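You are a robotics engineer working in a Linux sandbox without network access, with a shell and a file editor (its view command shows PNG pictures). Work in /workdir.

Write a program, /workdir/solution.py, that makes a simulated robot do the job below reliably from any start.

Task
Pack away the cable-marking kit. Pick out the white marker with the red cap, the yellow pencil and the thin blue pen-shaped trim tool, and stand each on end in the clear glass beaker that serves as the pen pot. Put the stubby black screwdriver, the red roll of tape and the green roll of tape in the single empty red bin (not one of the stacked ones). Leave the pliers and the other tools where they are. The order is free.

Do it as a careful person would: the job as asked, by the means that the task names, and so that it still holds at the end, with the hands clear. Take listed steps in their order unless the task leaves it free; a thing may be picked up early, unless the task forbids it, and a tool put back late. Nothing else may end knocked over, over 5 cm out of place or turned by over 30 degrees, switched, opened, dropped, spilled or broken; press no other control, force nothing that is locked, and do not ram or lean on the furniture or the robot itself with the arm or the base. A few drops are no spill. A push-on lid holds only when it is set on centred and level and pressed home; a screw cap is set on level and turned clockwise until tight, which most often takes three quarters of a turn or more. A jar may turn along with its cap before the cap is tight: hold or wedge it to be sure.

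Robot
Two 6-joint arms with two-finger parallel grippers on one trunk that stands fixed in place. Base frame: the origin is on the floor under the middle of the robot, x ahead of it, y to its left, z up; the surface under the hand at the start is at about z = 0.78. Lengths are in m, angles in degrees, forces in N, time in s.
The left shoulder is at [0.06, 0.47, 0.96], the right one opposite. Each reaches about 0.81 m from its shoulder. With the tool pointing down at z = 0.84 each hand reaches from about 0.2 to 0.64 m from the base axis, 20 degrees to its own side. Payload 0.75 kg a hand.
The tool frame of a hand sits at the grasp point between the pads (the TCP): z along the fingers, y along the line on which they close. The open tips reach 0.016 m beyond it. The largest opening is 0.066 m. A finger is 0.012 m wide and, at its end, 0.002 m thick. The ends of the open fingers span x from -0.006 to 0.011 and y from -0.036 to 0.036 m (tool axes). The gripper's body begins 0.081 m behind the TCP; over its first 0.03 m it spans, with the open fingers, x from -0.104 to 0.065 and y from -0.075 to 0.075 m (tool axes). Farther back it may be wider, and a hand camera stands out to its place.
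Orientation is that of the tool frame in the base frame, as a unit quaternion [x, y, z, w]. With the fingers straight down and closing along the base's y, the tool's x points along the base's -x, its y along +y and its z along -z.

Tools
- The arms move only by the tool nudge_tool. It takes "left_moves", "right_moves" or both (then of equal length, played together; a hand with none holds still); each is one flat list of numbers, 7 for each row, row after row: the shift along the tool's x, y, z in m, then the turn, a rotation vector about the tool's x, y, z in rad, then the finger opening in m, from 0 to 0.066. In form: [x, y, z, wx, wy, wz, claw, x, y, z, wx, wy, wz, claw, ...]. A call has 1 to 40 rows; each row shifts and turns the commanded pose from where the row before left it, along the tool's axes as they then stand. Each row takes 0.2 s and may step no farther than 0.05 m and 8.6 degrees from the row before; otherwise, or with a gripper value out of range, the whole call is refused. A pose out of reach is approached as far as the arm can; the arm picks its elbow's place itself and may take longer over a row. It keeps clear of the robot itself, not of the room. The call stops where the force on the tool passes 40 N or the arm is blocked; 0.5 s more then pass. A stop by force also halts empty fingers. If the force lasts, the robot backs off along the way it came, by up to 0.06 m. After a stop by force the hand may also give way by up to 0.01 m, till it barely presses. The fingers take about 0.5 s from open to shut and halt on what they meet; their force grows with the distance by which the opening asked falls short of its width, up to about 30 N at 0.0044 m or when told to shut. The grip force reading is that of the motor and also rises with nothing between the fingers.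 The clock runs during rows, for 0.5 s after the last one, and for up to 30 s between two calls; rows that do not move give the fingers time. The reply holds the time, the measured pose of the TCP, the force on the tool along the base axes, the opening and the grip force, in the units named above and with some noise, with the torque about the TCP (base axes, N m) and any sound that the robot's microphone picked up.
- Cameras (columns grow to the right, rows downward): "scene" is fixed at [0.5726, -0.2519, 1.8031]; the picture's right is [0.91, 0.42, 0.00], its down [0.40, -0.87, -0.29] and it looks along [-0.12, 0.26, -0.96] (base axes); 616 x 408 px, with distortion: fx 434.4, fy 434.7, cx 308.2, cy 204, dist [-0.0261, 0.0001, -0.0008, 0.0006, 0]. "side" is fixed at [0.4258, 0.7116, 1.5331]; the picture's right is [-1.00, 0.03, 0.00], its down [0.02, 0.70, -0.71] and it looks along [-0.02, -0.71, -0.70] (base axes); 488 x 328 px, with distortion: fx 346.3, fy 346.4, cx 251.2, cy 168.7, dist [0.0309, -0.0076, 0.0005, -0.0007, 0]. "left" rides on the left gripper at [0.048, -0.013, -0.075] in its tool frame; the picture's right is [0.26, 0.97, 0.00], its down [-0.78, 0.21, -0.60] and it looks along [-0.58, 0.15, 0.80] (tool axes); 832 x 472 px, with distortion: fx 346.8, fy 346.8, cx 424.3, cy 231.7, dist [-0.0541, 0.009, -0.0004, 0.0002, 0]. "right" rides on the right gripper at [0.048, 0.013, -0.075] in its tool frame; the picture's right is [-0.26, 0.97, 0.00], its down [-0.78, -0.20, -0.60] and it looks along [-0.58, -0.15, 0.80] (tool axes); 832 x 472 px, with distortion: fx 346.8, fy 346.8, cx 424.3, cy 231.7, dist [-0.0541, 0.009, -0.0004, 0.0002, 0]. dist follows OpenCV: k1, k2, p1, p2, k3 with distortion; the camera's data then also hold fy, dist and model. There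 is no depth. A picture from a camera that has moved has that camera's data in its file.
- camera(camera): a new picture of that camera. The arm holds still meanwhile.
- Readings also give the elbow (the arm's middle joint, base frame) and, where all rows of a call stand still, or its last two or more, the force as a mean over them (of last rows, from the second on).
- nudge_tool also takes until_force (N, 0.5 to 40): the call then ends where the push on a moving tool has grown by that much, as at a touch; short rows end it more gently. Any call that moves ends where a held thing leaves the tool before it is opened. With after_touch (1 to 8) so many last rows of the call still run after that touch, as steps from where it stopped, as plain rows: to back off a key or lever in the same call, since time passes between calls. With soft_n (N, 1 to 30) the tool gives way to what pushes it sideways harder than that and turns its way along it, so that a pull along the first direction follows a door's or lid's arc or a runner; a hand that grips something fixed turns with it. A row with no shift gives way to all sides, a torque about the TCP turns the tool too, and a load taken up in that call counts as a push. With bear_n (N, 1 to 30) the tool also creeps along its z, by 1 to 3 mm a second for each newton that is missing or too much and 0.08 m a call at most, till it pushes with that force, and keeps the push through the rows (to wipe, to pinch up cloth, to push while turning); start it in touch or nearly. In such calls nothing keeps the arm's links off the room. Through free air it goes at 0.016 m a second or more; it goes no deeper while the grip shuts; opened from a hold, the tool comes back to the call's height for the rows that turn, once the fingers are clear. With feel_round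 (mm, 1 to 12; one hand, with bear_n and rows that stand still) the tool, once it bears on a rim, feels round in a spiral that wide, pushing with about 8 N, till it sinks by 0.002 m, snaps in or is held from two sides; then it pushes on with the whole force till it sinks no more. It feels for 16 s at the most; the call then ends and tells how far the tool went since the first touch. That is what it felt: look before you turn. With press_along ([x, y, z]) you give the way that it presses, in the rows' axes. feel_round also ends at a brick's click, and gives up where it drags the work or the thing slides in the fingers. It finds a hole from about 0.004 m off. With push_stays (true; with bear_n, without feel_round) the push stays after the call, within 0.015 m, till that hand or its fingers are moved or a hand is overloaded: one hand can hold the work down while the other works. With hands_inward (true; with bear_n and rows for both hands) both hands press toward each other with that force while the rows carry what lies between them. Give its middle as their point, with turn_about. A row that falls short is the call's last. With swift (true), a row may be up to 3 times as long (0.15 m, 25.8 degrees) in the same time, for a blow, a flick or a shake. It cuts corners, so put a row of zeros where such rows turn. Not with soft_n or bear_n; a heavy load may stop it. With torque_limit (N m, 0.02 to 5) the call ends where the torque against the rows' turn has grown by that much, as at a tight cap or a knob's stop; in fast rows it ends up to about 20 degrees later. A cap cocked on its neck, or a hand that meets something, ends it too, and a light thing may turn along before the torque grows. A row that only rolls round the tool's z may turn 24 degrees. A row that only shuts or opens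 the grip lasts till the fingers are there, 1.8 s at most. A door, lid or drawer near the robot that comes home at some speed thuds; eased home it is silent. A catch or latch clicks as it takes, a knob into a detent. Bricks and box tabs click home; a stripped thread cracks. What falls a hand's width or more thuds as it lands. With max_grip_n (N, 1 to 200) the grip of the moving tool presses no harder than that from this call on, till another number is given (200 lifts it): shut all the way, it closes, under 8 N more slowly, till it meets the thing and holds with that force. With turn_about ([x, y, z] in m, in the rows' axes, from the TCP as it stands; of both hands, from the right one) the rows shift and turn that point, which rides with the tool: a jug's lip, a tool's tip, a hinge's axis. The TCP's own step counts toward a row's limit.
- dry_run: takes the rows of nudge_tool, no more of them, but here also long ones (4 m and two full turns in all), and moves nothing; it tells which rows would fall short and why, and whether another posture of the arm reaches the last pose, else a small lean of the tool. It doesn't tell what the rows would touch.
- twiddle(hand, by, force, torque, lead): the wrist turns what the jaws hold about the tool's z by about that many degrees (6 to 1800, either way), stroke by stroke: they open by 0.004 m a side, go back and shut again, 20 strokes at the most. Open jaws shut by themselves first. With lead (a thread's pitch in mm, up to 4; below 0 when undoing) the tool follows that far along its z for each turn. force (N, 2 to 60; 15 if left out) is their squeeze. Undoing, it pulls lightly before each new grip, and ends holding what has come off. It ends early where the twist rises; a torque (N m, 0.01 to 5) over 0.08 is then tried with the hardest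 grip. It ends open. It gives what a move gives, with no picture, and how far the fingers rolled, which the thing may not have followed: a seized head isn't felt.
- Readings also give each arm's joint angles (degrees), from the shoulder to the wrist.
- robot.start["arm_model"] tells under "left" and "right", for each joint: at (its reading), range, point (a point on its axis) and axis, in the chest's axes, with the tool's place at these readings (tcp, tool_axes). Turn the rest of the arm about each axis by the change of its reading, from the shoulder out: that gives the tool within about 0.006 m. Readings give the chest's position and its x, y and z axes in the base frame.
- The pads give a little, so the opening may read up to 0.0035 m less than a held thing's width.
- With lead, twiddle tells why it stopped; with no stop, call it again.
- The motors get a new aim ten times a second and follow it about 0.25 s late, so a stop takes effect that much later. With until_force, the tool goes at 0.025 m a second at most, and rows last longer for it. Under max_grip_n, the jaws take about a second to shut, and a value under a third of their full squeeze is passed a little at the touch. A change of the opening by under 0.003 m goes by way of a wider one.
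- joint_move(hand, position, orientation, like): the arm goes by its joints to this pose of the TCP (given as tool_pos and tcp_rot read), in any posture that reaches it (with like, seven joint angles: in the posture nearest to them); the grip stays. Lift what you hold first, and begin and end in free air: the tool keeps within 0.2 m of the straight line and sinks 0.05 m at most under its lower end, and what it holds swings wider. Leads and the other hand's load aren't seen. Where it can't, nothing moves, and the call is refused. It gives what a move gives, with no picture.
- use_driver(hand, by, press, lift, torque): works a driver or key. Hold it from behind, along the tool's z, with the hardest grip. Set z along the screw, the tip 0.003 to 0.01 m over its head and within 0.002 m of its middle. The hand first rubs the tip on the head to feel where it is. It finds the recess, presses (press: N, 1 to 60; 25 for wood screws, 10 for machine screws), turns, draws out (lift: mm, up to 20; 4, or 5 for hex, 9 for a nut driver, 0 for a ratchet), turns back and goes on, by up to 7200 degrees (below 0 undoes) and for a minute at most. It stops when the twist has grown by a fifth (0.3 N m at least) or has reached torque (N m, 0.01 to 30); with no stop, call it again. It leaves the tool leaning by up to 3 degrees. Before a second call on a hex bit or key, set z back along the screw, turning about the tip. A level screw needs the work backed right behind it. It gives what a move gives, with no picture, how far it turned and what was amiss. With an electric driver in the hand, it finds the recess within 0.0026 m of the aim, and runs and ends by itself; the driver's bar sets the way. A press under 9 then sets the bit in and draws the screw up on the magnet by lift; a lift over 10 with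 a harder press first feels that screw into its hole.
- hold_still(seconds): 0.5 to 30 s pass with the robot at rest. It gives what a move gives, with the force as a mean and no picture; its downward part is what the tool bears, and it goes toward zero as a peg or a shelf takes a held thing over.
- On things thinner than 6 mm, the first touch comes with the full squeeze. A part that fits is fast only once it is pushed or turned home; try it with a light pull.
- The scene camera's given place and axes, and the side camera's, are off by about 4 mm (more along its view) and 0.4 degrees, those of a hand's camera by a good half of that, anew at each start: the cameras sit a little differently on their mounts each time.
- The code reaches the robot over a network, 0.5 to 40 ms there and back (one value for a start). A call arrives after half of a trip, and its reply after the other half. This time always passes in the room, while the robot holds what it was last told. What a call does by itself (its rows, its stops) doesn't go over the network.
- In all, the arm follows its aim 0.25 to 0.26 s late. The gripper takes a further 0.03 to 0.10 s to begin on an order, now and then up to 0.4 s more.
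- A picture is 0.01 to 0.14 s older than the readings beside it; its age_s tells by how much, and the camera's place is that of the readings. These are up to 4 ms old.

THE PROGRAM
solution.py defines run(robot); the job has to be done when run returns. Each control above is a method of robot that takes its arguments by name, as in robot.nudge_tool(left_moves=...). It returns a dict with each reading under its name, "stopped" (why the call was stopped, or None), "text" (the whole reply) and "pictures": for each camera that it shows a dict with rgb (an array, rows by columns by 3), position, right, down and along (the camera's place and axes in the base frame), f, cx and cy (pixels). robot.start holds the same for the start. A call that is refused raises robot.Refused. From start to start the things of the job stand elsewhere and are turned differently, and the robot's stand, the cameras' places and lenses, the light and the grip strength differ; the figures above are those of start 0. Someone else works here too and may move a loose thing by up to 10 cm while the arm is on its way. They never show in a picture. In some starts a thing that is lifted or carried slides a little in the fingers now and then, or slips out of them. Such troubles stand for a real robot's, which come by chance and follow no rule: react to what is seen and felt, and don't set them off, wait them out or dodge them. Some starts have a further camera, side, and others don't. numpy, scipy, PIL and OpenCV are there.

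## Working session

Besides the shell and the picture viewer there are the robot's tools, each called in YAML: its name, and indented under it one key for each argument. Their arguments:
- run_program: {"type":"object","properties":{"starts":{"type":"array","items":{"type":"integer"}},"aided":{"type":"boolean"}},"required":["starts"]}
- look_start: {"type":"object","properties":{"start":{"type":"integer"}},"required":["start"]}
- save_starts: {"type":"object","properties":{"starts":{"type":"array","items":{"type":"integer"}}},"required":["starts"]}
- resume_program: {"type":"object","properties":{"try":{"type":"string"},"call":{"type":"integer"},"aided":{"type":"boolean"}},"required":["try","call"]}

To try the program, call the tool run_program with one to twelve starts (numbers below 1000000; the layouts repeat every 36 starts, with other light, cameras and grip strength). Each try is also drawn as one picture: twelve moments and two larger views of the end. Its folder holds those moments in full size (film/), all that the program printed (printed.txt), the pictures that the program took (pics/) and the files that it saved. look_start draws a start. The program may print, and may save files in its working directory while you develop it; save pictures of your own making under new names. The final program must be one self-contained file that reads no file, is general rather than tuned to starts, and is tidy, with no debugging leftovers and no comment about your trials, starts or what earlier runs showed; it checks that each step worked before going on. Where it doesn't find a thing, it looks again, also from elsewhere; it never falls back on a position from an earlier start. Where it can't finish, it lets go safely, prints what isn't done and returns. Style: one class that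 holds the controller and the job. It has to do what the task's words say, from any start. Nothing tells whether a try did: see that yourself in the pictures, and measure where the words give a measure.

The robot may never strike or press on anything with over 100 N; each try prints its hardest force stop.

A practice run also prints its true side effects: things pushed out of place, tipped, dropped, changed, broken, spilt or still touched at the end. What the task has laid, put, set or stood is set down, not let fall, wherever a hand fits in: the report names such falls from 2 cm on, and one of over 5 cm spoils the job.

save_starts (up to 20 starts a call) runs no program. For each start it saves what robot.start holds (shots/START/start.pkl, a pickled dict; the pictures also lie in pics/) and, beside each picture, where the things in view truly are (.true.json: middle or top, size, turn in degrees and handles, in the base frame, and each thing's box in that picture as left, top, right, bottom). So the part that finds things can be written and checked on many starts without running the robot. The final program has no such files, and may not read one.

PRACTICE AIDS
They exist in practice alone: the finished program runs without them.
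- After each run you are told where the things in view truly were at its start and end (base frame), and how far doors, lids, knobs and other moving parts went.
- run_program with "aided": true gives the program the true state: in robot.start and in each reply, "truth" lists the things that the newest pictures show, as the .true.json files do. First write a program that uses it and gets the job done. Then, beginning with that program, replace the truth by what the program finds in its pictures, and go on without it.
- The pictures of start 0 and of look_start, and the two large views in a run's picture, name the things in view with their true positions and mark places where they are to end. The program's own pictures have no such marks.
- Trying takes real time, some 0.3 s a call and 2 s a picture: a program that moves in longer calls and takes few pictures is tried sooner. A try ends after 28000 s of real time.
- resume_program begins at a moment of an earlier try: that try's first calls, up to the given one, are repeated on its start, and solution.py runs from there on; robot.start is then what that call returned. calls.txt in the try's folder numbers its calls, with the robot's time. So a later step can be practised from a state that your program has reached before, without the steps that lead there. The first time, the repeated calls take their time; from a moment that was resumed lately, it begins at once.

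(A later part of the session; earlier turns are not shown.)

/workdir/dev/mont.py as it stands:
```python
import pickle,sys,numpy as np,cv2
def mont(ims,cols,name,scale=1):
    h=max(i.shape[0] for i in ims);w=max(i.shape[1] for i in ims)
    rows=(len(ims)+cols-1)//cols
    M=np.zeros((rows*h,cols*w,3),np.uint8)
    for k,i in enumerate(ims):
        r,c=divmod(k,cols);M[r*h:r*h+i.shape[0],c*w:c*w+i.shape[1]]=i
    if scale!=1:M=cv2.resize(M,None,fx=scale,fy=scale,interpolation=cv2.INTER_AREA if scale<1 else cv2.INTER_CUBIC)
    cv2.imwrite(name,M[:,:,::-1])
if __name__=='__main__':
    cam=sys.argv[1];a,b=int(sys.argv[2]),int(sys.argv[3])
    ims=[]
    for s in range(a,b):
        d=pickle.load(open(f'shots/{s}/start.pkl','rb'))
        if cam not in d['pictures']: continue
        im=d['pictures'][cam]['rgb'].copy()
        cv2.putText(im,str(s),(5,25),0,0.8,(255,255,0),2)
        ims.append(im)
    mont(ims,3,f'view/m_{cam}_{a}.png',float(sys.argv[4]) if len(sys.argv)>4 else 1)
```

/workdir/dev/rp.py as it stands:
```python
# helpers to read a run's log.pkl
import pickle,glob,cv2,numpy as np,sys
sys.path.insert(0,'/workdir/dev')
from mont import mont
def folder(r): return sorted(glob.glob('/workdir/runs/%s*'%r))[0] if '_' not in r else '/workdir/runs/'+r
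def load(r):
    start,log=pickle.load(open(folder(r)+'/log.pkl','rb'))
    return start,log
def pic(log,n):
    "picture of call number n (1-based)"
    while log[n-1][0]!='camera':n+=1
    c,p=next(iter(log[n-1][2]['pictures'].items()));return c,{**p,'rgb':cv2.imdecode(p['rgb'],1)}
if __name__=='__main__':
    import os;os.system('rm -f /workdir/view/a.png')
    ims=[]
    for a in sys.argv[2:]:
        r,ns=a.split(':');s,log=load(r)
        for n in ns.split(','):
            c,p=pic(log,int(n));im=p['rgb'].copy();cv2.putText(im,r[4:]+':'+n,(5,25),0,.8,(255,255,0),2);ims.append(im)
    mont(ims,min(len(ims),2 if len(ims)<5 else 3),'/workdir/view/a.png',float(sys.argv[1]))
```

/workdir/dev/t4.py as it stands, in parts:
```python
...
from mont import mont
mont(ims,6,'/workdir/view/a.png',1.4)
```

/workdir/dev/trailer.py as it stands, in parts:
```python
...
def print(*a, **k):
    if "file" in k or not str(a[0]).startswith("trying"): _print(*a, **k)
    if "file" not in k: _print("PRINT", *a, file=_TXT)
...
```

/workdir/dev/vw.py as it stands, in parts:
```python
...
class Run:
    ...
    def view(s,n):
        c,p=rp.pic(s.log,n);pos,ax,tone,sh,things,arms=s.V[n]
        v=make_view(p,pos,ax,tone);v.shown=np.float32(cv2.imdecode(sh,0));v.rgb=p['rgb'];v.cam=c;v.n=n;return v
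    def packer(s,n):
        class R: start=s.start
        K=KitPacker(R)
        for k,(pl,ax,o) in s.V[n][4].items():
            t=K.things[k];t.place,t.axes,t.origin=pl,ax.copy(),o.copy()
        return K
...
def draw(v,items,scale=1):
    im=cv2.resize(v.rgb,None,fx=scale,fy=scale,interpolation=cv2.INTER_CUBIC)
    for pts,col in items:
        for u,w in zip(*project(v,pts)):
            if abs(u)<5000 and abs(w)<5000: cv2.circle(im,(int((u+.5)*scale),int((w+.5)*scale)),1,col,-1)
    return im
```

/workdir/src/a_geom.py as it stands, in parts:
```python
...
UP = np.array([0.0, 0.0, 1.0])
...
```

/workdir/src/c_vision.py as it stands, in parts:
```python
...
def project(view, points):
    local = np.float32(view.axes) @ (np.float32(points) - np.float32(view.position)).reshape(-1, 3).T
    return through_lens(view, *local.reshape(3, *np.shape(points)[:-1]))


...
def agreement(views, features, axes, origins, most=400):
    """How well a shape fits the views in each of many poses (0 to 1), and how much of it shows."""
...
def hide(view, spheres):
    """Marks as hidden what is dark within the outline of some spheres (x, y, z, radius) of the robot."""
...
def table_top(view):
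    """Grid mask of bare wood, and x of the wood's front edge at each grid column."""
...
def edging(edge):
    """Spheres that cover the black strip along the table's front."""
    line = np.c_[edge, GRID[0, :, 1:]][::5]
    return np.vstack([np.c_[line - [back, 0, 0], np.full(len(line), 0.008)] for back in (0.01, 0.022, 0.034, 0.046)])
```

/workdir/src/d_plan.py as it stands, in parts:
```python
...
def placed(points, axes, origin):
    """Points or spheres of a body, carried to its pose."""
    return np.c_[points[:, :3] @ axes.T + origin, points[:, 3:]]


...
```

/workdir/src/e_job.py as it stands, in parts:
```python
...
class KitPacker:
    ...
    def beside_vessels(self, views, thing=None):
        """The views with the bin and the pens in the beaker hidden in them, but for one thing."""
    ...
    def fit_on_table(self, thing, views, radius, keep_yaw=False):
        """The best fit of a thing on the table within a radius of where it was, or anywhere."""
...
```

run_program:
  starts: [22,23,24,25,26,27,28,29,30,31,32,33]
  aided: true

```text
start 22: the program ran to its end; ended at 431 s after 171 calls; force stops 0; side effects: none; picture: runs/011_start22/film.png
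truly, at the start (base frame, m): marker pen middle [0.49, 0.298, 0.789], turned -165.0 degrees; lab beaker middle [0.469, 0.095, 0.827], turned -3.0 degrees; pencil middle [0.316, 0.178, 0.783], turned 12.0 degrees; trim tool middle [0.346, 0.061, 0.783], turned 106.0 degrees; stubby screwdriver middle [0.382, -0.379, 0.796], turned -24.0 degrees; stacking parts bin middle [0.417, -0.093, 0.82], turned -112.0 degrees; insulating tape middle [0.544, -0.312, 0.789], turned 143.0 degrees; insulating tape middle [0.621, 0.206, 0.789], turned -94.0 degrees
truly, at the end (base frame, m): marker pen middle [0.482, 0.101, 0.848], turned 157.0 degrees; lab beaker middle [0.469, 0.095, 0.827], turned -3.0 degrees; pencil middle [0.477, 0.08, 0.841], turned -131.0 degrees; trim tool middle [0.486, 0.089, 0.841], turned -136.0 degrees; stubby screwdriver middle [0.408, -0.086, 0.819], turned -12.0 degrees; stacking parts bin middle [0.417, -0.093, 0.82], turned -112.0 degrees; insulating tape middle [0.45, -0.097, 0.792], turned -159.0 degrees; insulating tape middle [0.379, -0.081, 0.792], turned 124.0 degrees; black test probe middle [0.48, -0.694, 0.79], turned -87.0 degrees; red test probe middle [0.48, -0.721, 0.79], turned -87.0 degrees
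truly, parts that move: spray button slides from 0 (shut) to 6 (open) mm: -0 at the start, -0 to -0 on the way, -0 at the end

start 23: the program ran to its end; ended at 448 s after 172 calls; force stops 0; side effects: none; picture: runs/011_start23/film.png
truly, at the start (base frame, m): marker pen middle [0.534, 0.273, 0.789], turned -91.0 degrees; lab beaker middle [0.399, 0.144, 0.827], turned -138.0 degrees; pencil middle [0.44, 0.319, 0.783], turned -150.0 degrees; trim tool middle [0.546, 0.11, 0.783], turned -9.0 degrees; stubby screwdriver middle [0.404, -0.197, 0.796], turned 101.0 degrees; stacking parts bin middle [0.533, -0.057, 0.82], turned 179.0 degrees; insulating tape middle [0.564, -0.25, 0.789], turned 115.0 degrees; insulating tape middle [0.619, 0.232, 0.789], turned -172.0 degrees
truly, at the end (base frame, m): marker pen middle [0.401, 0.127, 0.851], turned 146.0 degrees; lab beaker middle [0.399, 0.144, 0.827], turned -138.0 degrees; pencil middle [0.404, 0.144, 0.837], turned -147.0 degrees; trim tool middle [0.41, 0.132, 0.841], turned -125.0 degrees; stubby screwdriver middle [0.53, 0.003, 0.793], turned 37.0 degrees; stacking parts bin middle [0.533, -0.057, 0.82], turned 179.0 degrees; insulating tape middle [0.536, -0.087, 0.811], turned 112.0 degrees; insulating tape middle [0.538, -0.082, 0.792], turned 146.0 degrees; black test probe middle [0.48, -0.644, 0.79], turned -87.0 degrees; red test probe middle [0.48, -0.671, 0.79], turned -87.0 degrees
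truly, parts that move: spray button slides from 0 (shut) to 6 (open) mm: -0 at the start, -0 to -0 on the way, -0 at the end

start 24: the program ran to its end; ended at 555 s after 207 calls; force stops 0; side effects: none; picture: runs/011_start24/film.png
truly, at the start (base frame, m): marker pen middle [0.383, 0.304, 0.789], turned -16.0 degrees; lab beaker middle [0.478, 0.205, 0.827], turned -78.0 degrees; pencil middle [0.316, 0.192, 0.783], turned -28.0 degrees; trim tool middle [0.299, 0.002, 0.783], turned 55.0 degrees; stubby screwdriver middle [0.294, -0.189, 0.796], turned -73.0 degrees; stacking parts bin middle [0.467, -0.047, 0.82], turned -1.0 degrees; insulating tape middle [0.496, -0.287, 0.789], turned -120.0 degrees; insulating tape middle [0.671, 0.224, 0.789], turned 174.0 degrees; pliers middle [0.673, 0.128, 0.788], turned 18.0 degrees; nine volt battery middle [0.61, -0.12, 0.804], turned -102.0 degrees
truly, at the end (base frame, m): marker pen middle [0.467, 0.212, 0.851], turned 24.0 degrees; lab beaker middle [0.478, 0.205, 0.827], turned -78.0 degrees; pencil middle [0.483, 0.195, 0.837], turned -90.0 degrees; trim tool middle [0.485, 0.207, 0.837], turned -15.0 degrees; stubby screwdriver middle [0.467, -0.036, 0.819], turned -90.0 degrees; stacking parts bin middle [0.467, -0.047, 0.82], turned -1.0 degrees; insulating tape middle [0.468, -0.008, 0.792], turned -156.0 degrees; insulating tape middle [0.471, -0.096, 0.792], turned 150.0 degrees; black test probe middle [0.43, -0.644, 0.79], turned -87.0 degrees; red test probe middle [0.43, -0.672, 0.79], turned -87.0 degrees; glass fuse middle [0.58, -0.45, 0.783], turned -20.0 degrees
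truly, parts that move: spray button slides from 0 (shut) to 6 (open) mm: -0 at the start, -0 to -0 on the way, -0 at the end

start 25: the program ran to its end; ended at 597 s after 221 calls; force stops 0; side effects: none; picture: runs/011_start25/film.png
truly, at the start (base frame, m): marker pen middle [0.387, 0.221, 0.789], turned -35.0 degrees; lab beaker middle [0.51, 0.058, 0.827], turned 122.0 degrees; pencil middle [0.313, 0.043, 0.783], turned -80.0 degrees; trim tool middle [0.301, 0.08, 0.783], turned 90.0 degrees; stubby screwdriver middle [0.271, -0.325, 0.796], turned -27.0 degrees; stacking parts bin middle [0.374, -0.129, 0.82], turned 90.0 degrees; insulating tape middle [0.397, -0.269, 0.789], turned 24.0 degrees; insulating tape middle [0.507, 0.216, 0.789], turned -1.0 degrees; nine volt battery middle [0.61, -0.17, 0.804], turned -102.0 degrees; power resistor middle [0.59, -0.3, 0.785], turned -75.0 degrees; pliers middle [0.673, 0.078, 0.788], turned 18.0 degrees
truly, at the end (base frame, m): marker pen middle [0.505, 0.072, 0.851], turned -28.0 degrees; lab beaker middle [0.51, 0.058, 0.827], turned 122.0 degrees; pencil middle [0.508, 0.051, 0.836], turned -130.0 degrees; trim tool middle [0.521, 0.064, 0.84], turned -72.0 degrees; stubby screwdriver middle [0.271, -0.325, 0.796], turned -27.0 degrees; stacking parts bin middle [0.374, -0.129, 0.82], turned 90.0 degrees; insulating tape middle [0.349, -0.131, 0.792], turned 51.0 degrees; insulating tape middle [0.419, -0.13, 0.792], turned -44.0 degrees; black test probe middle [0.43, -0.694, 0.79], turned -87.0 degrees; red test probe middle [0.43, -0.721, 0.79], turned -87.0 degrees; blackened fuse middle [0.57, -0.4, 0.783], turned 10.0 degrees
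truly, parts that move: spray button slides from 0 (shut) to 6 (open) mm: -0 at the start, -0 to -0 on the way, -0 at the end
not done: the screwdriver is not in the bin

start 26: the program ran to its end; ended at 407 s after 160 calls; force stops 0; side effects: none; picture: runs/011_start26/film.png
truly, at the start (base frame, m): marker pen middle [0.448, 0.305, 0.789], turned -69.0 degrees; lab beaker middle [0.517, 0.078, 0.827], turned -42.0 degrees; pencil middle [0.353, 0.26, 0.783], turned 27.0 degrees; trim tool middle [0.397, 0.1, 0.783], turned 34.0 degrees; stubby screwdriver middle [0.357, -0.266, 0.796], turned -20.0 degrees; stacking parts bin middle [0.331, -0.067, 0.82], turned 62.0 degrees; insulating tape middle [0.484, -0.311, 0.789], turned -51.0 degrees; insulating tape middle [0.572, 0.254, 0.789], turned 11.0 degrees; nine volt battery middle [0.61, -0.12, 0.804], turned -102.0 degrees; pliers middle [0.673, 0.128, 0.788], turned 18.0 degrees; power resistor middle [0.59, -0.25, 0.785], turned -75.0 degrees
truly, at the end (base frame, m): marker pen middle [0.536, 0.08, 0.851], turned 141.0 degrees; lab beaker middle [0.517, 0.078, 0.827], turned -42.0 degrees; pencil middle [0.525, 0.064, 0.84], turned -134.0 degrees; trim tool middle [0.52, 0.072, 0.837], turned 7.0 degrees; stubby screwdriver middle [0.353, -0.074, 0.818], turned 152.0 degrees; stacking parts bin middle [0.331, -0.067, 0.82], turned 62.0 degrees; insulating tape middle [0.377, -0.088, 0.792], turned -65.0 degrees; insulating tape middle [0.305, -0.056, 0.792], turned -1.0 degrees; black test probe middle [0.43, -0.644, 0.79], turned -87.0 degrees; red test probe middle [0.43, -0.672, 0.79], turned -87.0 degrees; glass fuse middle [0.58, -0.45, 0.783], turned -20.0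 degrees
truly, parts that move: spray button slides from 0 (shut) to 6 (open) mm: -0 at the start, -0 to -0 on the way, -0 at the end

start 27: the program ran to its end; ended at 445 s after 172 calls; force stops 0; side effects: none; picture: runs/011_start27/film.png
truly, at the start (base frame, m): marker pen middle [0.376, 0.203, 0.789], turned 171.0 degrees; lab beaker middle [0.474, 0.012, 0.827], turned -144.0 degrees; pencil middle [0.29, -0.002, 0.783], turned -67.0 degrees; trim tool middle [0.326, 0.057, 0.783], turned 97.0 degrees; stubby screwdriver middle [0.46, -0.378, 0.796], turned -120.0 degrees; stacking parts bin middle [0.33, -0.162, 0.82], turned 96.0 degrees; insulating tape middle [0.517, -0.181, 0.789], turned -70.0 degrees; insulating tape middle [0.659, 0.146, 0.789], turned -81.0 degrees; nine volt battery middle [0.61, -0.22, 0.804], turned -102.0 degrees; power resistor middle [0.59, -0.35, 0.785], turned -75.0 degrees; blackened fuse middle [0.57, -0.45, 0.783], turned 10.0 degrees
truly, at the end (base frame, m): marker pen middle [0.486, 0.018, 0.849], turned 161.0 degrees; lab beaker middle [0.474, 0.012, 0.827], turned -144.0 degrees; pencil middle [0.489, 0.006, 0.839], turned 38.0 degrees; trim tool middle [0.467, 0.002, 0.838], turned 162.0 degrees; stubby screwdriver middle [0.35, -0.16, 0.818], turned -173.0 degrees; stacking parts bin middle [0.33, -0.162, 0.82], turned 96.0 degrees; insulating tape middle [0.304, -0.171, 0.792], turned -77.0 degrees; insulating tape middle [0.375, -0.16, 0.792], turned -63.0 degrees; blackened fuse middle [0.57, -0.45, 0.783], turned 10.0 degrees; black test probe middle [0.43, -0.744, 0.79], turned -87.0 degrees
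truly, parts that move: spray button slides from 0 (shut) to 6 (open) mm: -0 at the start, -0 to -0 on the way, -0 at the end

start 28: the program ran to its end; ended at 380 s after 147 calls; force stops 0; side effects: none; picture: runs/011_start28/film.png
truly, at the start (base frame, m): marker pen middle [0.519, 0.365, 0.789], turned 34.0 degrees; lab beaker middle [0.56, 0.102, 0.827], turned -177.0 degrees; pencil middle [0.402, 0.285, 0.783], turned -169.0 degrees; trim tool middle [0.331, 0.143, 0.783], turned -14.0 degrees; stubby screwdriver middle [0.436, -0.17, 0.796], turned 143.0 degrees; stacking parts bin middle [0.484, -0.017, 0.82], turned -96.0 degrees; insulating tape middle [0.463, -0.272, 0.789], turned -36.0 degrees; insulating tape middle [0.58, 0.206, 0.789], turned -63.0 degrees
truly, at the end (base frame, m): marker pen middle [0.569, 0.106, 0.848], turned 153.0 degrees; lab beaker middle [0.56, 0.102, 0.827], turned -177.0 degrees; pencil middle [0.556, 0.086, 0.841], turned 41.0 degrees; trim tool middle [0.568, 0.091, 0.84], turned -100.0 degrees; stubby screwdriver middle [0.472, -0.006, 0.836], turned -2.0 degrees; stacking parts bin middle [0.484, -0.017, 0.82], turned -96.0 degrees; insulating tape middle [0.436, -0.01, 0.811], turned 41.0 degrees; insulating tape middle [0.438, -0.013, 0.792], turned 168.0 degrees; black test probe middle [0.48, -0.644, 0.79], turned -87.0 degrees; red test probe middle [0.48, -0.671, 0.79], turned -87.0 degrees
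truly, parts that move: spray button slides from 0 (shut) to 6 (open) mm: -0 at the start, -0 to -0 on the way, -0 at the end

start 29: the program ran to its end; ended at 457 s after 172 calls; force stops 0; side effects: none; picture: runs/011_start29/film.png
truly, at the start (base frame, m): marker pen middle [0.503, 0.275, 0.789], turned 26.0 degrees; lab beaker middle [0.516, 0.085, 0.827], turned 120.0 degrees; pencil middle [0.336, 0.216, 0.783], turned 45.0 degrees; trim tool middle [0.361, 0.015, 0.783], turned 127.0 degrees; stubby screwdriver middle [0.386, -0.37, 0.796], turned 92.0 degrees; stacking parts bin middle [0.391, -0.119, 0.82], turned 102.0 degrees; insulating tape middle [0.564, -0.187, 0.789], turned 118.0 degrees; insulating tape middle [0.603, 0.182, 0.789], turned -88.0 degrees; nine volt battery middle [0.66, -0.17, 0.804], turned -102.0 degrees
truly, at the end (base frame, m): marker pen middle [0.53, 0.078, 0.852], turned 86.0 degrees; lab beaker middle [0.516, 0.085, 0.827], turned 120.0 degrees; pencil middle [0.508, 0.085, 0.837], turned -142.0 degrees; trim tool middle [0.516, 0.073, 0.838], turned 77.0 degrees; stubby screwdriver middle [0.391, -0.115, 0.819], turned 12.0 degrees; stacking parts bin middle [0.391, -0.119, 0.82], turned 102.0 degrees; insulating tape middle [0.367, -0.119, 0.792], turned 97.0 degrees; insulating tape middle [0.435, -0.1, 0.792], turned -154.0 degrees; black test probe middle [0.48, -0.694, 0.79], turned -87.0 degrees

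start 30: the program ran to its end; ended at 375 s after 151 calls; force stops 0; side effects: none; picture: runs/011_start30/film.png
truly, at the start (base frame, m): marker pen middle [0.418, 0.246, 0.789], turned -83.0 degrees; lab beaker middle [0.519, 0.193, 0.827], turned 68.0 degrees; pencil middle [0.271, 0.286, 0.783], turned 43.0 degrees; trim tool middle [0.454, 0.047, 0.783], turned 71.0 degrees; stubby screwdriver middle [0.438, -0.292, 0.796], turned 88.0 degrees; stacking parts bin middle [0.369, -0.108, 0.82], turned 179.0 degrees; insulating tape middle [0.506, -0.17, 0.789], turned 152.0 degrees; insulating tape middle [0.624, 0.257, 0.789], turned 84.0 degrees; pliers middle [0.673, 0.128, 0.788], turned 18.0 degrees; nine volt battery middle [0.61, -0.12, 0.804], turned -102.0 degrees
truly, at the end (base frame, m): marker pen middle [0.52, 0.179, 0.848], turned 156.0 degrees; lab beaker middle [0.516, 0.188, 0.827], turned 63.0 degrees; pencil middle [0.527, 0.185, 0.838], turned -80.0 degrees; trim tool middle [0.52, 0.196, 0.837], turned 63.0 degrees; stubby screwdriver middle [0.369, -0.107, 0.818], turned 88.0 degrees; stacking parts bin middle [0.369, -0.108, 0.82], turned 179.0 degrees; insulating tape middle [0.364, -0.133, 0.792], turned 160.0 degrees; insulating tape middle [0.374, -0.065, 0.792], turned -158.0 degrees; black test probe middle [0.43, -0.644, 0.79], turned -87.0 degrees
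truly, parts that move: spray button slides from 0 (shut) to 6 (open) mm: -0 at the start, -0 to -0 on the way, -0 at the end

start 31: the program ran to its end; ended at 472 s after 185 calls; force stops 0; side effects: none; picture: runs/011_start31/film.png
truly, at the start (base frame, m): marker pen middle [0.441, 0.356, 0.789], turned 127.0 degrees; lab beaker middle [0.461, 0.132, 0.827], turned 82.0 degrees; pencil middle [0.281, 0.27, 0.783], turned 109.0 degrees; trim tool middle [0.295, 0.007, 0.783], turned 162.0 degrees; stubby screwdriver middle [0.375, -0.298, 0.796], turned -72.0 degrees; stacking parts bin middle [0.447, -0.057, 0.82], turned -113.0 degrees; insulating tape middle [0.515, -0.203, 0.789], turned 5.0 degrees; insulating tape middle [0.558, 0.232, 0.789], turned 70.0 degrees; nine volt battery middle [0.61, -0.12, 0.804], turned -102.0 degrees; pliers middle [0.673, 0.128, 0.788], turned 18.0 degrees
truly, at the end (base frame, m): marker pen middle [0.466, 0.122, 0.852], turned -139.0 degrees; lab beaker middle [0.461, 0.132, 0.827], turned 82.0 degrees; pencil middle [0.464, 0.14, 0.837], turned 91.0 degrees; trim tool middle [0.472, 0.136, 0.838], turned -144.0 degrees; stubby screwdriver middle [0.456, -0.041, 0.818], turned 147.0 degrees; stacking parts bin middle [0.447, -0.057, 0.82], turned -113.0 degrees; insulating tape middle [0.48, -0.065, 0.792], turned 65.0 degrees; insulating tape middle [0.407, -0.049, 0.792], turned -41.0 degrees; black test probe middle [0.43, -0.644, 0.79], turned -87.0 degrees; red test probe middle [0.43, -0.672, 0.79], turned -87.0 degrees; glass fuse middle [0.58, -0.45, 0.783], turned -20.0 degrees

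start 32: the program ran to its end; ended at 458 s after 181 calls; force stops 0; side effects: none; picture: runs/011_start32/film.png
truly, at the start (base frame, m): marker pen middle [0.345, 0.269, 0.789], turned 159.0 degrees; lab beaker middle [0.412, 0.024, 0.827], turned -2.0 degrees; pencil middle [0.321, 0.171, 0.783], turned -64.0 degrees; trim tool middle [0.329, 0.009, 0.783], turned -9.0 degrees; stubby screwdriver middle [0.387, -0.243, 0.796], turned -139.0 degrees; stacking parts bin middle [0.396, -0.125, 0.82], turned 88.0 degrees; insulating tape middle [0.447, -0.371, 0.789], turned -29.0 degrees; insulating tape middle [0.567, 0.145, 0.789], turned 91.0 degrees; nine volt battery middle [0.61, -0.22, 0.804], turned -102.0 degrees
truly, at the end (base frame, m): marker pen middle [0.405, 0.023, 0.852], turned 126.0 degrees; lab beaker middle [0.412, 0.024, 0.827], turned -2.0 degrees; pencil middle [0.42, 0.021, 0.837], turned 100.0 degrees; trim tool middle [0.425, 0.032, 0.84], turned -43.0 degrees; stubby screwdriver middle [0.412, -0.126, 0.819], turned -177.0 degrees; stacking parts bin middle [0.396, -0.125, 0.82], turned 88.0 degrees; insulating tape middle [0.44, -0.125, 0.792], turned 60.0 degrees; insulating tape middle [0.357, -0.132, 0.792], turned -29.0 degrees; black test probe middle [0.43, -0.744, 0.79], turned -87.0 degrees; blackened fuse middle [0.57, -0.45, 0.783], turned 10.0 degrees
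truly, parts that move: spray button slides from 0 (shut) to 6 (open) mm: -0 at the start, -0 to -0 on the way, -0 at the end

start 33: the program ran to its end; ended at 450 s after 178 calls; force stops 0; side effects: none; picture: runs/011_start33/film.png
truly, at the start (base frame, m): marker pen middle [0.491, 0.282, 0.789], turned -79.0 degrees; lab beaker middle [0.431, 0.064, 0.827], turned 7.0 degrees; pencil middle [0.357, 0.191, 0.783], turned 41.0 degrees; trim tool middle [0.322, 0.028, 0.783], turned 125.0 degrees; stubby screwdriver middle [0.396, -0.325, 0.796], turned 99.0 degrees; stacking parts bin middle [0.457, -0.109, 0.82], turned 102.0 degrees; insulating tape middle [0.519, -0.255, 0.789], turned 150.0 degrees; insulating tape middle [0.635, 0.206, 0.789], turned 159.0 degrees
truly, at the end (base frame, m): marker pen middle [0.447, 0.063, 0.849], turned 135.0 degrees; lab beaker middle [0.431, 0.064, 0.827], turned 6.0 degrees; pencil middle [0.434, 0.047, 0.841], turned -107.0 degrees; trim tool middle [0.443, 0.052, 0.841], turned -127.0 degrees; stubby screwdriver middle [0.464, -0.112, 0.818], turned 6.0 degrees; stacking parts bin middle [0.457, -0.109, 0.82], turned 102.0 degrees; insulating tape middle [0.437, -0.116, 0.792], turned -178.0 degrees; insulating tape middle [0.504, -0.098, 0.792], turned 164.0 degrees; black test probe middle [0.48, -0.694, 0.79], turned -87.0 degrees
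truly, parts that move: spray button slides from 0 (shut) to 6 (open) mm: -0 at the start, -0 to -0 on the way, -0 at the end
```

```bash
cd /workdir; for d in runs/011_*; do echo "== $d"; grep -E "PRINT|STOP|SEARCH|REFUSED|SOUND|LAY_" $d/log.txt | cut -c1-150 | uniq -c; done; grep -n "screwdriver" runs/011_start25/log.txt | head -24 | cut -c1-170
```

```text
== runs/011_start22
      1 PRINT trying again: the trim tool is not where it was
      1    STOP 92 stopped in row 4 (left hand): the held thing left the tool; the commanded pose is now the measured one
      1 PRINT trying again: stopped in row 4 (left hand): the held thing left the tool; the commanded pose is now the measured one
      1 SEARCH t=242 n=99 trim tool
== runs/011_start23
      1 LAY_ASIDE t=70 n=21 left
      1 PRINT trying again: the green tape is not where it was
== runs/011_start24
      1 PRINT trying again: the green tape is not where it was
      1 LAY_ASIDE t=96 n=32 left
      1 PRINT trying again: the trim tool is not where it was
      1 SEARCH t=497 n=184 marker
== runs/011_start25
      1 SEARCH t=37 n=14 screwdriver
      1 LAY_ASIDE t=143 n=44 left
      1 SEARCH t=160 n=52 screwdriver
      1 SEARCH t=280 n=95 screwdriver
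      1 PRINT trying again: the trim tool is not where it was
      1 PRINT not done: the screwdriver is not in the bin
== runs/011_start26
      1 PRINT trying again: the green tape is not where it was
== runs/011_start27
      1 LAY_ASIDE t=65 n=21 left
      1 PRINT trying again: the red tape is not where it was
== runs/011_start28
== runs/011_start29
      1 PRINT trying again: the green tape is not where it was
      1 LAY_ASIDE t=116 n=32 left
== runs/011_start30
== runs/011_start31
      1 LAY_ASIDE t=168 n=61 right
      1 PRINT trying again: the pencil is not where it was
      1 PRINT trying again: the beaker is not where it was
== runs/011_start32
      1 PRINT trying again: the pencil is not where it was
      1 SEARCH t=393 n=158 marker
== runs/011_start33
      1 LAY_ASIDE t=73 n=21 left
      1    STOP 120 stopped in row 7 (left hand): the held thing left the tool; the commanded pose is now the measured one
      1 PRINT trying again: stopped in row 7 (left hand): the held thing left the tool; the commanded pose is now the measured one
      1 SEARCH t=320 n=127 pencil
15:   table screwdriver 1 0.55 0.56 sh 0.69 [622.  -22.  796.5] yaw 96 err [348 329   0] tilt 0 0.4s
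16:   table screwdriver 5 0.55 0.54 sh 0.38 [ 666.5 -433.   796.5] yaw 100 err [391 -82   0] tilt 0 2.0s
25:SEARCH t=37 n=14 screwdriver
26:   table screwdriver 1 0.55 0.56 sh 0.69 [622.  -22.  796.5] yaw 96 err [348 329   0] tilt 0 0.4s
29:   table screwdriver 2 0.55 0.56 sh 0.69 [622.  -22.  796.5] yaw 96 err [348 329   0] tilt 0 0.8s
30:   home screwdriver 2 0.32 sh 1.00 [ 446.  -125.1  802.5] yaw 0 err [201 200   6] tilt 0 0.7s
33:   table screwdriver 3 0.55 0.60 sh 1.00 [595.3 271.  796.5] yaw -2 err [350 595   0] tilt 0 1.1s
34:   home screwdriver 2 0.32 sh 1.00 [ 446.  -125.1  802.5] yaw 0 err [201 200   6] tilt 0 0.8s
45:   table screwdriver 13 0.55 0.54 sh 0.45 [ 261.  -321.5  796.5] yaw -119 err [-22 -19   0] tilt 0 6.8s
46:   home screwdriver 2 0.32 sh 1.00 [ 446.  -125.1  802.5] yaw 0 err [201 200   6] tilt 0 0.6s
77:SEARCH t=160 n=52 screwdriver
78:   table screwdriver 1 0.55 0.57 sh 0.69 [622.2 -21.5 796.5] yaw 94 err [349 329   0] tilt 0 0.4s
81:   table screwdriver 2 0.55 0.57 sh 0.69 [622.2 -21.5 796.5] yaw 94 err [349 329   0] tilt 0 0.8s
82:   home screwdriver 2 0.32 sh 1.00 [ 446.  -124.6  802.5] yaw -0 err [201 200   6] tilt 0 0.8s
85:   table screwdriver 3 0.55 0.59 sh 1.00 [588.2 271.5 796.5] yaw -4 err [343 595   0] tilt 0 1.2s
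86:   home screwdriver 2 0.32 sh 1.00 [ 446.  -124.6  802.5] yaw -0 err [201 200   6] tilt 0 0.6s
97:   table screwdriver 13 0.55 0.55 sh 0.48 [ 262.5 -322.5  796.5] yaw -122 err [-22 -20   0] tilt 0 6.9s
98:   home screwdriver 2 0.32 sh 1.00 [ 446.  -124.6  802.5] yaw -0 err [201 200   6] tilt 0 0.8s
134:SEARCH t=280 n=95 screwdriver
135:   table screwdriver 1 0.55 0.56 sh 0.69 [622.2 -21.8 796.5] yaw 94 err [349 329   0] tilt 0 0.3s
138:   table screwdriver 2 0.55 0.56 sh 0.69 [622.2 -21.8 796.5] yaw 94 err [349 329   0] tilt 0 0.8s
139:   home screwdriver 2 0.43 sh 1.00 [ 444.3 -127.8  815.4] yaw 9 err [199 201  19] tilt 0 0.8s
142:   table screwdriver 3 0.55 0.59 sh 1.00 [593.3 272.7 796.5] yaw -4 err [348 596   0] tilt 0 1.3s
143:   home screwdriver 2 0.43 sh 1.00 [ 444.3 -127.8  815.4] yaw 9 err [199 201  19] tilt 0 0.8s
```

```bash
cd /workdir/dev && cat > t1.py <<'EOF'
from vw import *
from mont import mont
R=Run('011_start25');ns=sorted(R.V)[:7];ims=[]
c=np.array([.271,-.325,.796])
for n in (ns[0],ns[2],ns[4],ns[6]):
    v=R.view(n);sc=3 if v.cam=='scene' else 1.5
    if v.cam=='scene':hide(v,edging(table_top(v)[1]))
    u,w=[int(x[0]*sc) for x in project(v,c[None])]
    for im in (v.rgb,np.uint8(np.dstack([v.maps['dark'],v.shown*.5,v.maps['steel']])*255)):
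        im=cv2.copyMakeBorder(cv2.resize(im,None,fx=sc,fy=sc),900,900,900,900,0);ims.append(im[w+900-180:w+1080,u+900-200:u+1100])
mont(ims,4,'/workdir/view/a.png',1)
EOF
OMP_NUM_THREADS=1 python3 t1.py
```

```text
(no output)
```

View /workdir/view/a.png

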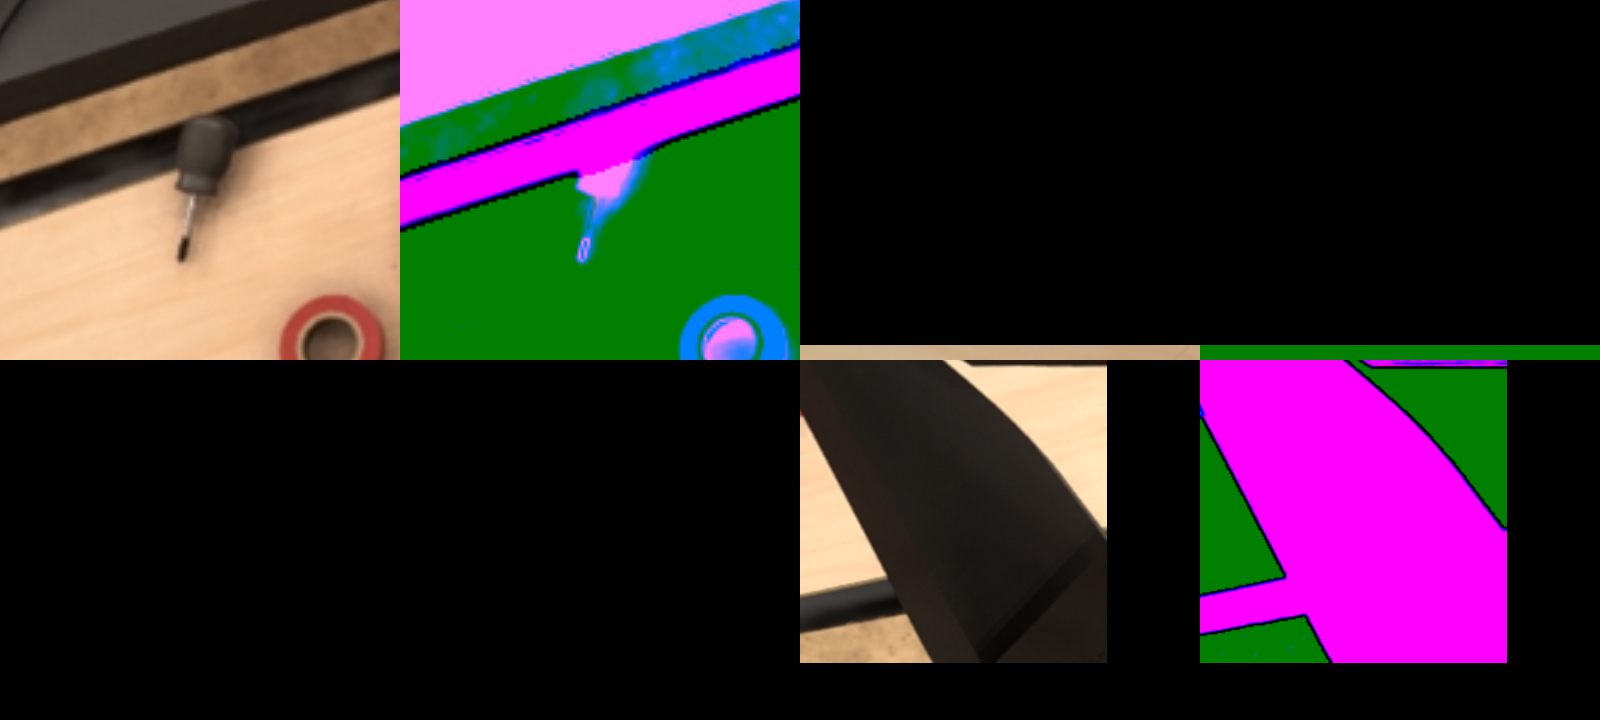

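```bash
cd /workdir && for s in 24 32; do grep -n -B14 -A12 "SEARCH.*marker" runs/011_start$s/log.txt | grep -v grain | cut -c1-170; done; grep -B16 -A12 "beaker is not" runs/011_start31/log.txt | cut -c1-170; grep -B3 -A28 "PUT.*beaker" runs/011_start30/log.txt | tail -30 | cut -c1-170
```

```text
297-   glide 176 l to [467.9 214.5 928.4] off [ 0.3 -1.3 -3.2] 0.6 deg Fz 5.7 w 0.0156 HOLD err [-2  3  0] tilt 84
298-   glide 177 l to [465.6 217.  903.1] off [ 0.6 -0.2 -1.5] 0.4 deg Fz 4.9 w 0.0156 HOLD err [-1  4  0] tilt 85
299-   grip 178 l 0.026999999999999996 -> 0.0265 0.0 F [1.0, 1.0, 0.9]
300-   glide 179 l to [ 465.6  217.  1018.1] off [ 0.5 -0.8 -2. ] 0.7 deg Fz -8.5 w 0.0265 
301-CONFIRM t=482 n=179 marker
303-   table beaker 2 0.012 0.77 sh 0.85 [475.5 206.5 780. ] yaw 0 err [ -2   2 -47] tilt 0 0.1s
304-   table marker 2 0.13 0.60 sh 1.00 [697.2 151.6 789. ] yaw -177 err [230 -60 -62] tilt 90 0.6s
305-   home marker 2 0.53 sh 0.65 [474.6 224.4 850.8] yaw -143 err [ 8 12  0] tilt 90 0.3s
306-   home pencil 2 0.87 sh 0.77 [479.7 198.7 835.3] yaw 1 err [-3  4 -2] tilt 59 0.3s
307-   home trim tool 2 0.92 sh 0.80 [483.1 211.3 835.6] yaw 89 err [-2  4 -1] tilt 60 0.3s
308-TAKE_STOCK t=488 n=182 
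309-   table bin 1 0.012 0.92 sh 1.00 [464.6 -41.5 780. ] yaw -0 err [ -2   5 -40] tilt 0 0.1s
310-   table beaker 1 0.012 0.89 sh 0.84 [475.8 207.3 780. ] yaw 0 err [ -2   2 -47] tilt 0 0.0s
311:SEARCH t=497 n=184 marker
312-   table marker 1 0.55 0.55 sh 1.00 [698.8 156.1 789. ] yaw -176 err [232 -56 -62] tilt 90 0.2s
313-   glide 185 l to [367.6 253.5 929.9] off [-0.4  0.9 -1.8] 0.4 deg Fz -0.1 w 0.0659 
315-   table marker 2 0.55 0.41 sh 1.00 [698.8 154.1 789. ] yaw -178 err [232 -58 -62] tilt 90 0.6s
316-   home marker 2 0.64 sh 1.00 [472.6 225.4 850.4] yaw -147 err [ 6 13 -1] tilt 90 0.2s
317-   glide 188 l to [ 460.2  273.7 1036.3] off [ 1.7  1.5 -1.1] 0.2 deg Fz -3.6 w 0.0659 
319-   table marker 3 0.55 0.41 sh 1.00 [698.8 154.1 789. ] yaw -178 err [232 -58 -62] tilt 90 1.1s
320-   home marker 2 0.64 sh 1.00 [472.6 225.4 850.4] yaw -147 err [ 6 13 -1] tilt 90 0.2s
261-   grip 152 l 0.026999999999999996 -> 0.0269 0.1 F [3.6, -2.2, 6.6]
262-   glide 153 l to [ 390.3   28.5 1023.2] off [-0.1 -1.7 -1. ] 0.3 deg Fz -10.7 w 0.0269 
263-CONFIRM t=380 n=153 marker
265-   table beaker 2 0.012 0.66 sh 0.76 [401.   25.2 780. ] yaw 0 err [-11   1 -47] tilt 0 0.1s
266-   table beaker 2 0.13 False 0.58 sh 0.76 [401.   25.2 780. ] yaw 0 err [-11   1 -47] tilt 0 0.2s
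267-   table marker 2 0.13 0.35 sh 1.00 [478.   95.3 789. ] yaw 43 err [ 73  72 -63] tilt 83 0.5s
268-   home marker 2 0.58 sh 0.83 [386.9   7.4 853.8] yaw -78 err [-18 -16   2] tilt 83 0.3s
269-   home pencil 2 0.78 sh 1.00 [406.7  22.4 835. ] yaw -154 err [-13   1  -2] tilt 60 0.3s
270-   home trim tool 2 0.41 sh 0.57 [417.   36.2 840.2] yaw 162 err [-8  4  0] tilt 67 0.3s
271-TAKE_STOCK t=386 n=156 
272-   table bin 1 0.012 0.84 sh 1.00 [ 382.6 -122.5  780. ] yaw 87 err [-13   3 -40] tilt 0 0.1s
273-   table beaker 1 0.012 0.63 sh 0.90 [403.3  25.5 780. ] yaw 0 err [ -9   1 -47] tilt 0 0.0s
274-   table beaker 1 0.13 False 0.60 sh 0.90 [403.3  25.5 780. ] yaw 0 err [ -9   1 -47] tilt 0 0.1s
275:SEARCH t=393 n=158 marker
276-   table marker 1 0.55 0.59 sh 1.00 [689.5  55.5 789. ] yaw -176 err [284  32 -63] tilt 83 0.3s
277-   glide 159 l to [313.3 101.4 929.9] off [-0.6 -0.7 -0.6] 0.4 deg Fz 0.0 w 0.0656 
279-   table marker 2 0.55 0.59 sh 1.00 [690.   54.6 789. ] yaw -178 err [285  32 -63] tilt 83 0.8s
280-   home marker 2 0.64 sh 0.84 [403.9  12.8 848.1] yaw 135 err [ -1 -10  -4] tilt 83 0.2s
281-   glide 162 l to [ 399.4   81.7 1036.6] off [-0.2 -1.  -0.3] 0.3 deg Fz -3.8 w 0.0656 
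283-   table marker 3 0.55 0.54 sh 1.00 [689.  55. 789.] yaw -177 err [284  32 -63] tilt 83 0.9s
284-   home marker 2 0.64 sh 0.84 [403.9  12.8 848.1] yaw 135 err [ -1 -10  -4] tilt 83 0.2s
   glide 153 l to [461.8 313.8 876.3] off [ 1.5 -0.9 -0.3] 0.4 deg Fz -8.8 w 0.0153 HOLD err [-11  -2  -1] tilt 3
PUT t=397 n=153 left beaker
  release beaker 0.9 [ 0.677  0.175 -0.01  -0.009  0.003] 2.4s
   glide 154 l to [ 463.2  141.8 1021.3] off [-0.2 -1.6 -1.1] 0.4 deg Fz -1.7 w 0.0153 HOLD err [-7 -1 -1] tilt 80
   glide 155 r to [ 443.6 -107.2 1044.7] off [-0.6 -1.6  0.4] 0.3 deg Fz -4.4 w 0.0658 
   grain 156 False 0.83 shift [-0.3 -1.1 -0.2] 0.4s
   held red 0.98 sh 0.74 [-0.8  0.2 -0.5] swing 1.2
   table beaker 2 0.012 0.71 sh 0.79 [452. 132. 780.] yaw 0 err [ -9   0 -47] tilt 0 0.1s
   table beaker 2 0.13 False 0.63 sh 0.79 [452. 132. 780.] yaw 0 err [ -9   0 -47] tilt 0 0.1s
  release beaker 1.0 [ 0.677  0.175 -0.01  -0.009  0.003] 2.5s
   glide 158 l to [ 461.6  139.7 1012.2] off [ 0.6 -1.8 -2.2] 0.4 deg Fz 4.0 w 0.0153 HOLD err [-8  0  0] tilt 81
   glide 159 l to [460.8 133.5 962.8] off [ 1.3 -0.2 -0.8] 0.2 deg Fz 4.6 w 0.0153 HOLD err [-7  0  0] tilt 81
   grain 160 False 0.78 shift [-1.  -0.3 -0.5] 0.4s
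   held red 0.97 sh 0.78 [ 0.5  0.1 -0.5] swing -0.5
   table beaker 2 0.012 0.51 sh 0.80 [453.3 133.  780. ] yaw 0 err [ -8   1 -47] tilt 0 0.0s
   table beaker 2 0.13 False 0.45 sh 0.80 [453.3 133.  780. ] yaw 0 err [ -8   1 -47] tilt 0 0.1s
PRINT trying again: the beaker is not where it was
BACK_OFF t=417 n=161 
TAKE_STOCK t=424 n=166 
   table bin 1 0.012 0.78 sh 1.00 [441.  -56.3 780. ] yaw -111 err [ -6   1 -40] tilt 0 0.1s
   table beaker 1 0.012 0.72 sh 0.83 [454.  133.2 780. ] yaw 0 err [ -7   1 -47] tilt 0 0.0s
   table beaker 1 0.13 False 0.65 sh 0.83 [454.  133.2 780. ] yaw 0 err [ -7   1 -47] tilt 0 0.1s
PUT t=431 n=168 left beaker
  release beaker 1.0 [ 0.677  0.175 -0.01  -0.009  0.003] 2.4s
   glide 169 l to [ 464.3  142.2 1020.7] off [-0.3 -1.4 -0.1] 0.5 deg Fz -1.4 w 0.0152 HOLD err [-8 -1  0] tilt 80
   glide 170 r to [ 443.8 -106.9 1044.7] off [ 0.5 -0.4 -1.5] 0.3 deg Fz -5.0 w 0.0658 
   grain 171 False 0.83 shift [-0.1 -1.5  0.4] 0.3s
   held red 0.98 sh 0.72 [ 0.   0.  -0.3] swing 0.1
   table beaker 2 0.012 0.71 sh 0.79 [451.5 131.7 780. ] yaw 0 err [ -9   0 -47] tilt 0 0.1s
   glide 134 l to [407.2 301.2 876. ] off [ 0.6 -1.2  0.7] 0.2 deg Fz -9.8 w 0.0158 HOLD err [-6  5  0] tilt 4
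PUT t=331 n=134 left beaker
  release beaker 1.5 [-0.623  0.125 -0.011 -0.009  0.004] 2.3s
   glide 135 l to [ 518.3  189.7 1021.4] off [-2.1 -2.3 -1.5] 0.6 deg Fz 3.3 w 0.0158 HOLD err [-6  2  1] tilt 82
   glide 136 r to [ 407.4   31.2 1035. ] off [-0.5 -0.5  1.1] 0.1 deg Fz -7.5 w 0.0655 
   grain 137 False 0.85 shift [0.3 0.8 0.3] 0.3s
   held red 0.86 sh 0.97 [ 1.  -0.1  1. ] swing 0.3
   table beaker 2 0.012 0.72 sh 0.85 [511.  191.8 780. ] yaw 0 err [ -5   4 -47] tilt 0 0.0s
   table beaker 2 0.13 False 0.66 sh 0.85 [511.  191.8 780. ] yaw 0 err [ -5   4 -47] tilt 0 0.1s
  release beaker 1.5 [-0.627  0.125 -0.011 -0.009  0.003] 2.3s
   glide 139 l to [ 515.1  189.2 1013.4] off [-0.4 -1.  -1.4] 0.5 deg Fz 5.6 w 0.0157 HOLD err [-6  2  1] tilt 83
   glide 140 l to [508.4 188.8 963.9] off [-0.1 -1.1 -1.3] 0.6 deg Fz 6.2 w 0.0157 HOLD err [-5  2  0] tilt 82
   grain 141 False 0.85 shift [-0.1  0.5 -0.1] 0.5s
   held red 0.86 sh 1.00 [-0.5  0.   0. ] swing 0.6
   table beaker 2 0.012 0.69 sh 0.86 [510.8 191.8 780. ] yaw 0 err [ -5   4 -47] tilt 0 0.1s
   table beaker 2 0.13 False 0.64 sh 0.86 [510.8 191.8 780. ] yaw 0 err [ -5   4 -47] tilt 0 0.1s
   glide 143 l to [504.  188.5 931.7] off [-0.3 -1.4 -0.7] 0.5 deg Fz 6.3 w 0.0157 HOLD err [-5  2  1] tilt 82
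   glide 144 l to [500.6 188.3 906.4] off [-0.8 -0.9 -0.8] 0.7 deg Fz 6.2 w 0.0157 HOLD err [-6  3  0] tilt 82
   grip 145 l 0.026999999999999996 -> 0.0266 0.0 F [-0.7, 1.9, -2.2]
   glide 146 l to [ 500.6  188.3 1021.4] off [ 0.7 -0.9  1.1] 0.4 deg Fz -10.4 w 0.0266 
CONFIRM t=361 n=146 marker
   grain 148 False 0.89 shift [ 0.2  0.2 -0.1] 0.2s
   table beaker 2 0.012 0.63 sh 0.66 [510.8 191.3 780. ] yaw 0 err [ -5   3 -47] tilt 0 0.1s
   table beaker 2 0.13 False 0.52 sh 0.66 [510.8 191.3 780. ] yaw 0 err [ -5   3 -47] tilt 0 0.1s
   table marker 2 0.13 0.47 sh 0.85 [547.4 229.  789. ] yaw -149 err [ 27  50 -59] tilt 65 0.6s
   home marker 2 0.88 sh 0.94 [516.7 182.3 847.4] yaw 153 err [-3  3 -1] tilt 65 0.2s
   home pencil 2 0.94 sh 0.31 [522.6 188.1 836.4] yaw 48 err [-4  3 -2] tilt 68 0.2s
   home trim tool 2 0.87 sh 0.51 [515.4 200.  836.8] yaw -81 err [-5  4  0] tilt 105 0.2s
TAKE_STOCK t=367 n=149 
   table bin 1 0.012 0.84 sh 1.00 [ 365.4 -105.   780. ] yaw 179 err [ -4   3 -40] tilt 0 0.1s
```

```bash
cd /workdir/dev && cat > t1.py <<'EOF'
from vw import *
from mont import mont
ims=[]
for r,ns in (('011_start31',(160,161)),('011_start32',(155,156)),('011_start30',(148,149))):
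    R=Run(r);vs=[R.view(n) for n in ns];K=R.packer(ns[0]);t=K.things['beaker']
    f=K.fit_on_table(t,vs,.012,True);hv=K.beside_vessels(vs,t)
    print(r,'%.2f'%f.score,[[round(float(agreement([v],[x],f.axes[None],f.origin[None])[0][0])**(2/x.weight),2) for x in t.shape.features] for v in hv])
    for v in hv:
        sc=4 if v.cam=='scene' else 2
        u,w=[int(x[0]*sc) for x in project(v,(f.origin+.05*UP)[None])]
        a=draw(v,[(placed(x.points[:,:3],f.axes,f.origin),(0,255,0) if x.present else (0,0,255)) for x in t.shape.features],sc)
        for im in (a,cv2.resize(np.uint8(np.dstack([v.maps['line'],v.shown*.5,v.maps['line']])*255),None,fx=sc,fy=sc)):
            im=cv2.copyMakeBorder(im,900,900,900,900,0);ims.append(im[w+900-180:w+1080,u+900-200:u+1100])
mont(ims,4,'/workdir/view/a.png',1)
EOF
OMP_NUM_THREADS=1 python3 t1.py; cd ..; python3 dev/moves.py runs/011_start30 2>&1 | tail -20
```

```text
011_start31 0.51 [[0.56, 0.05, 0.98, 0.97], [0.66, 0.59, 0.77, 0.83]]
011_start32 0.66 [[0.86, 0.37, 0.99, 0.99], [0.67, 0.42, 0.95, 0.75]]
011_start30 0.63 [[0.76, 0.29, 0.97, 0.99], [0.78, 0.32, 0.9, 0.89]]
Traceback (most recent call last):
  File "/workdir/dev/moves.py", line 4, in <module>
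    s,log=load(r);last={};print('==',r)
          ~~~~^^^
  File "/workdir/dev/rp.py", line 7, in load
    start,log=pickle.load(open(folder(r)+'/log.pkl','rb'))
                          ~~~~^^^^^^^^^^^^^^^^^^^^^^^^^^^
FileNotFoundError: [Errno 2] No such file or directory: '/workdir/runs/runs/011_start30/log.pkl'
```

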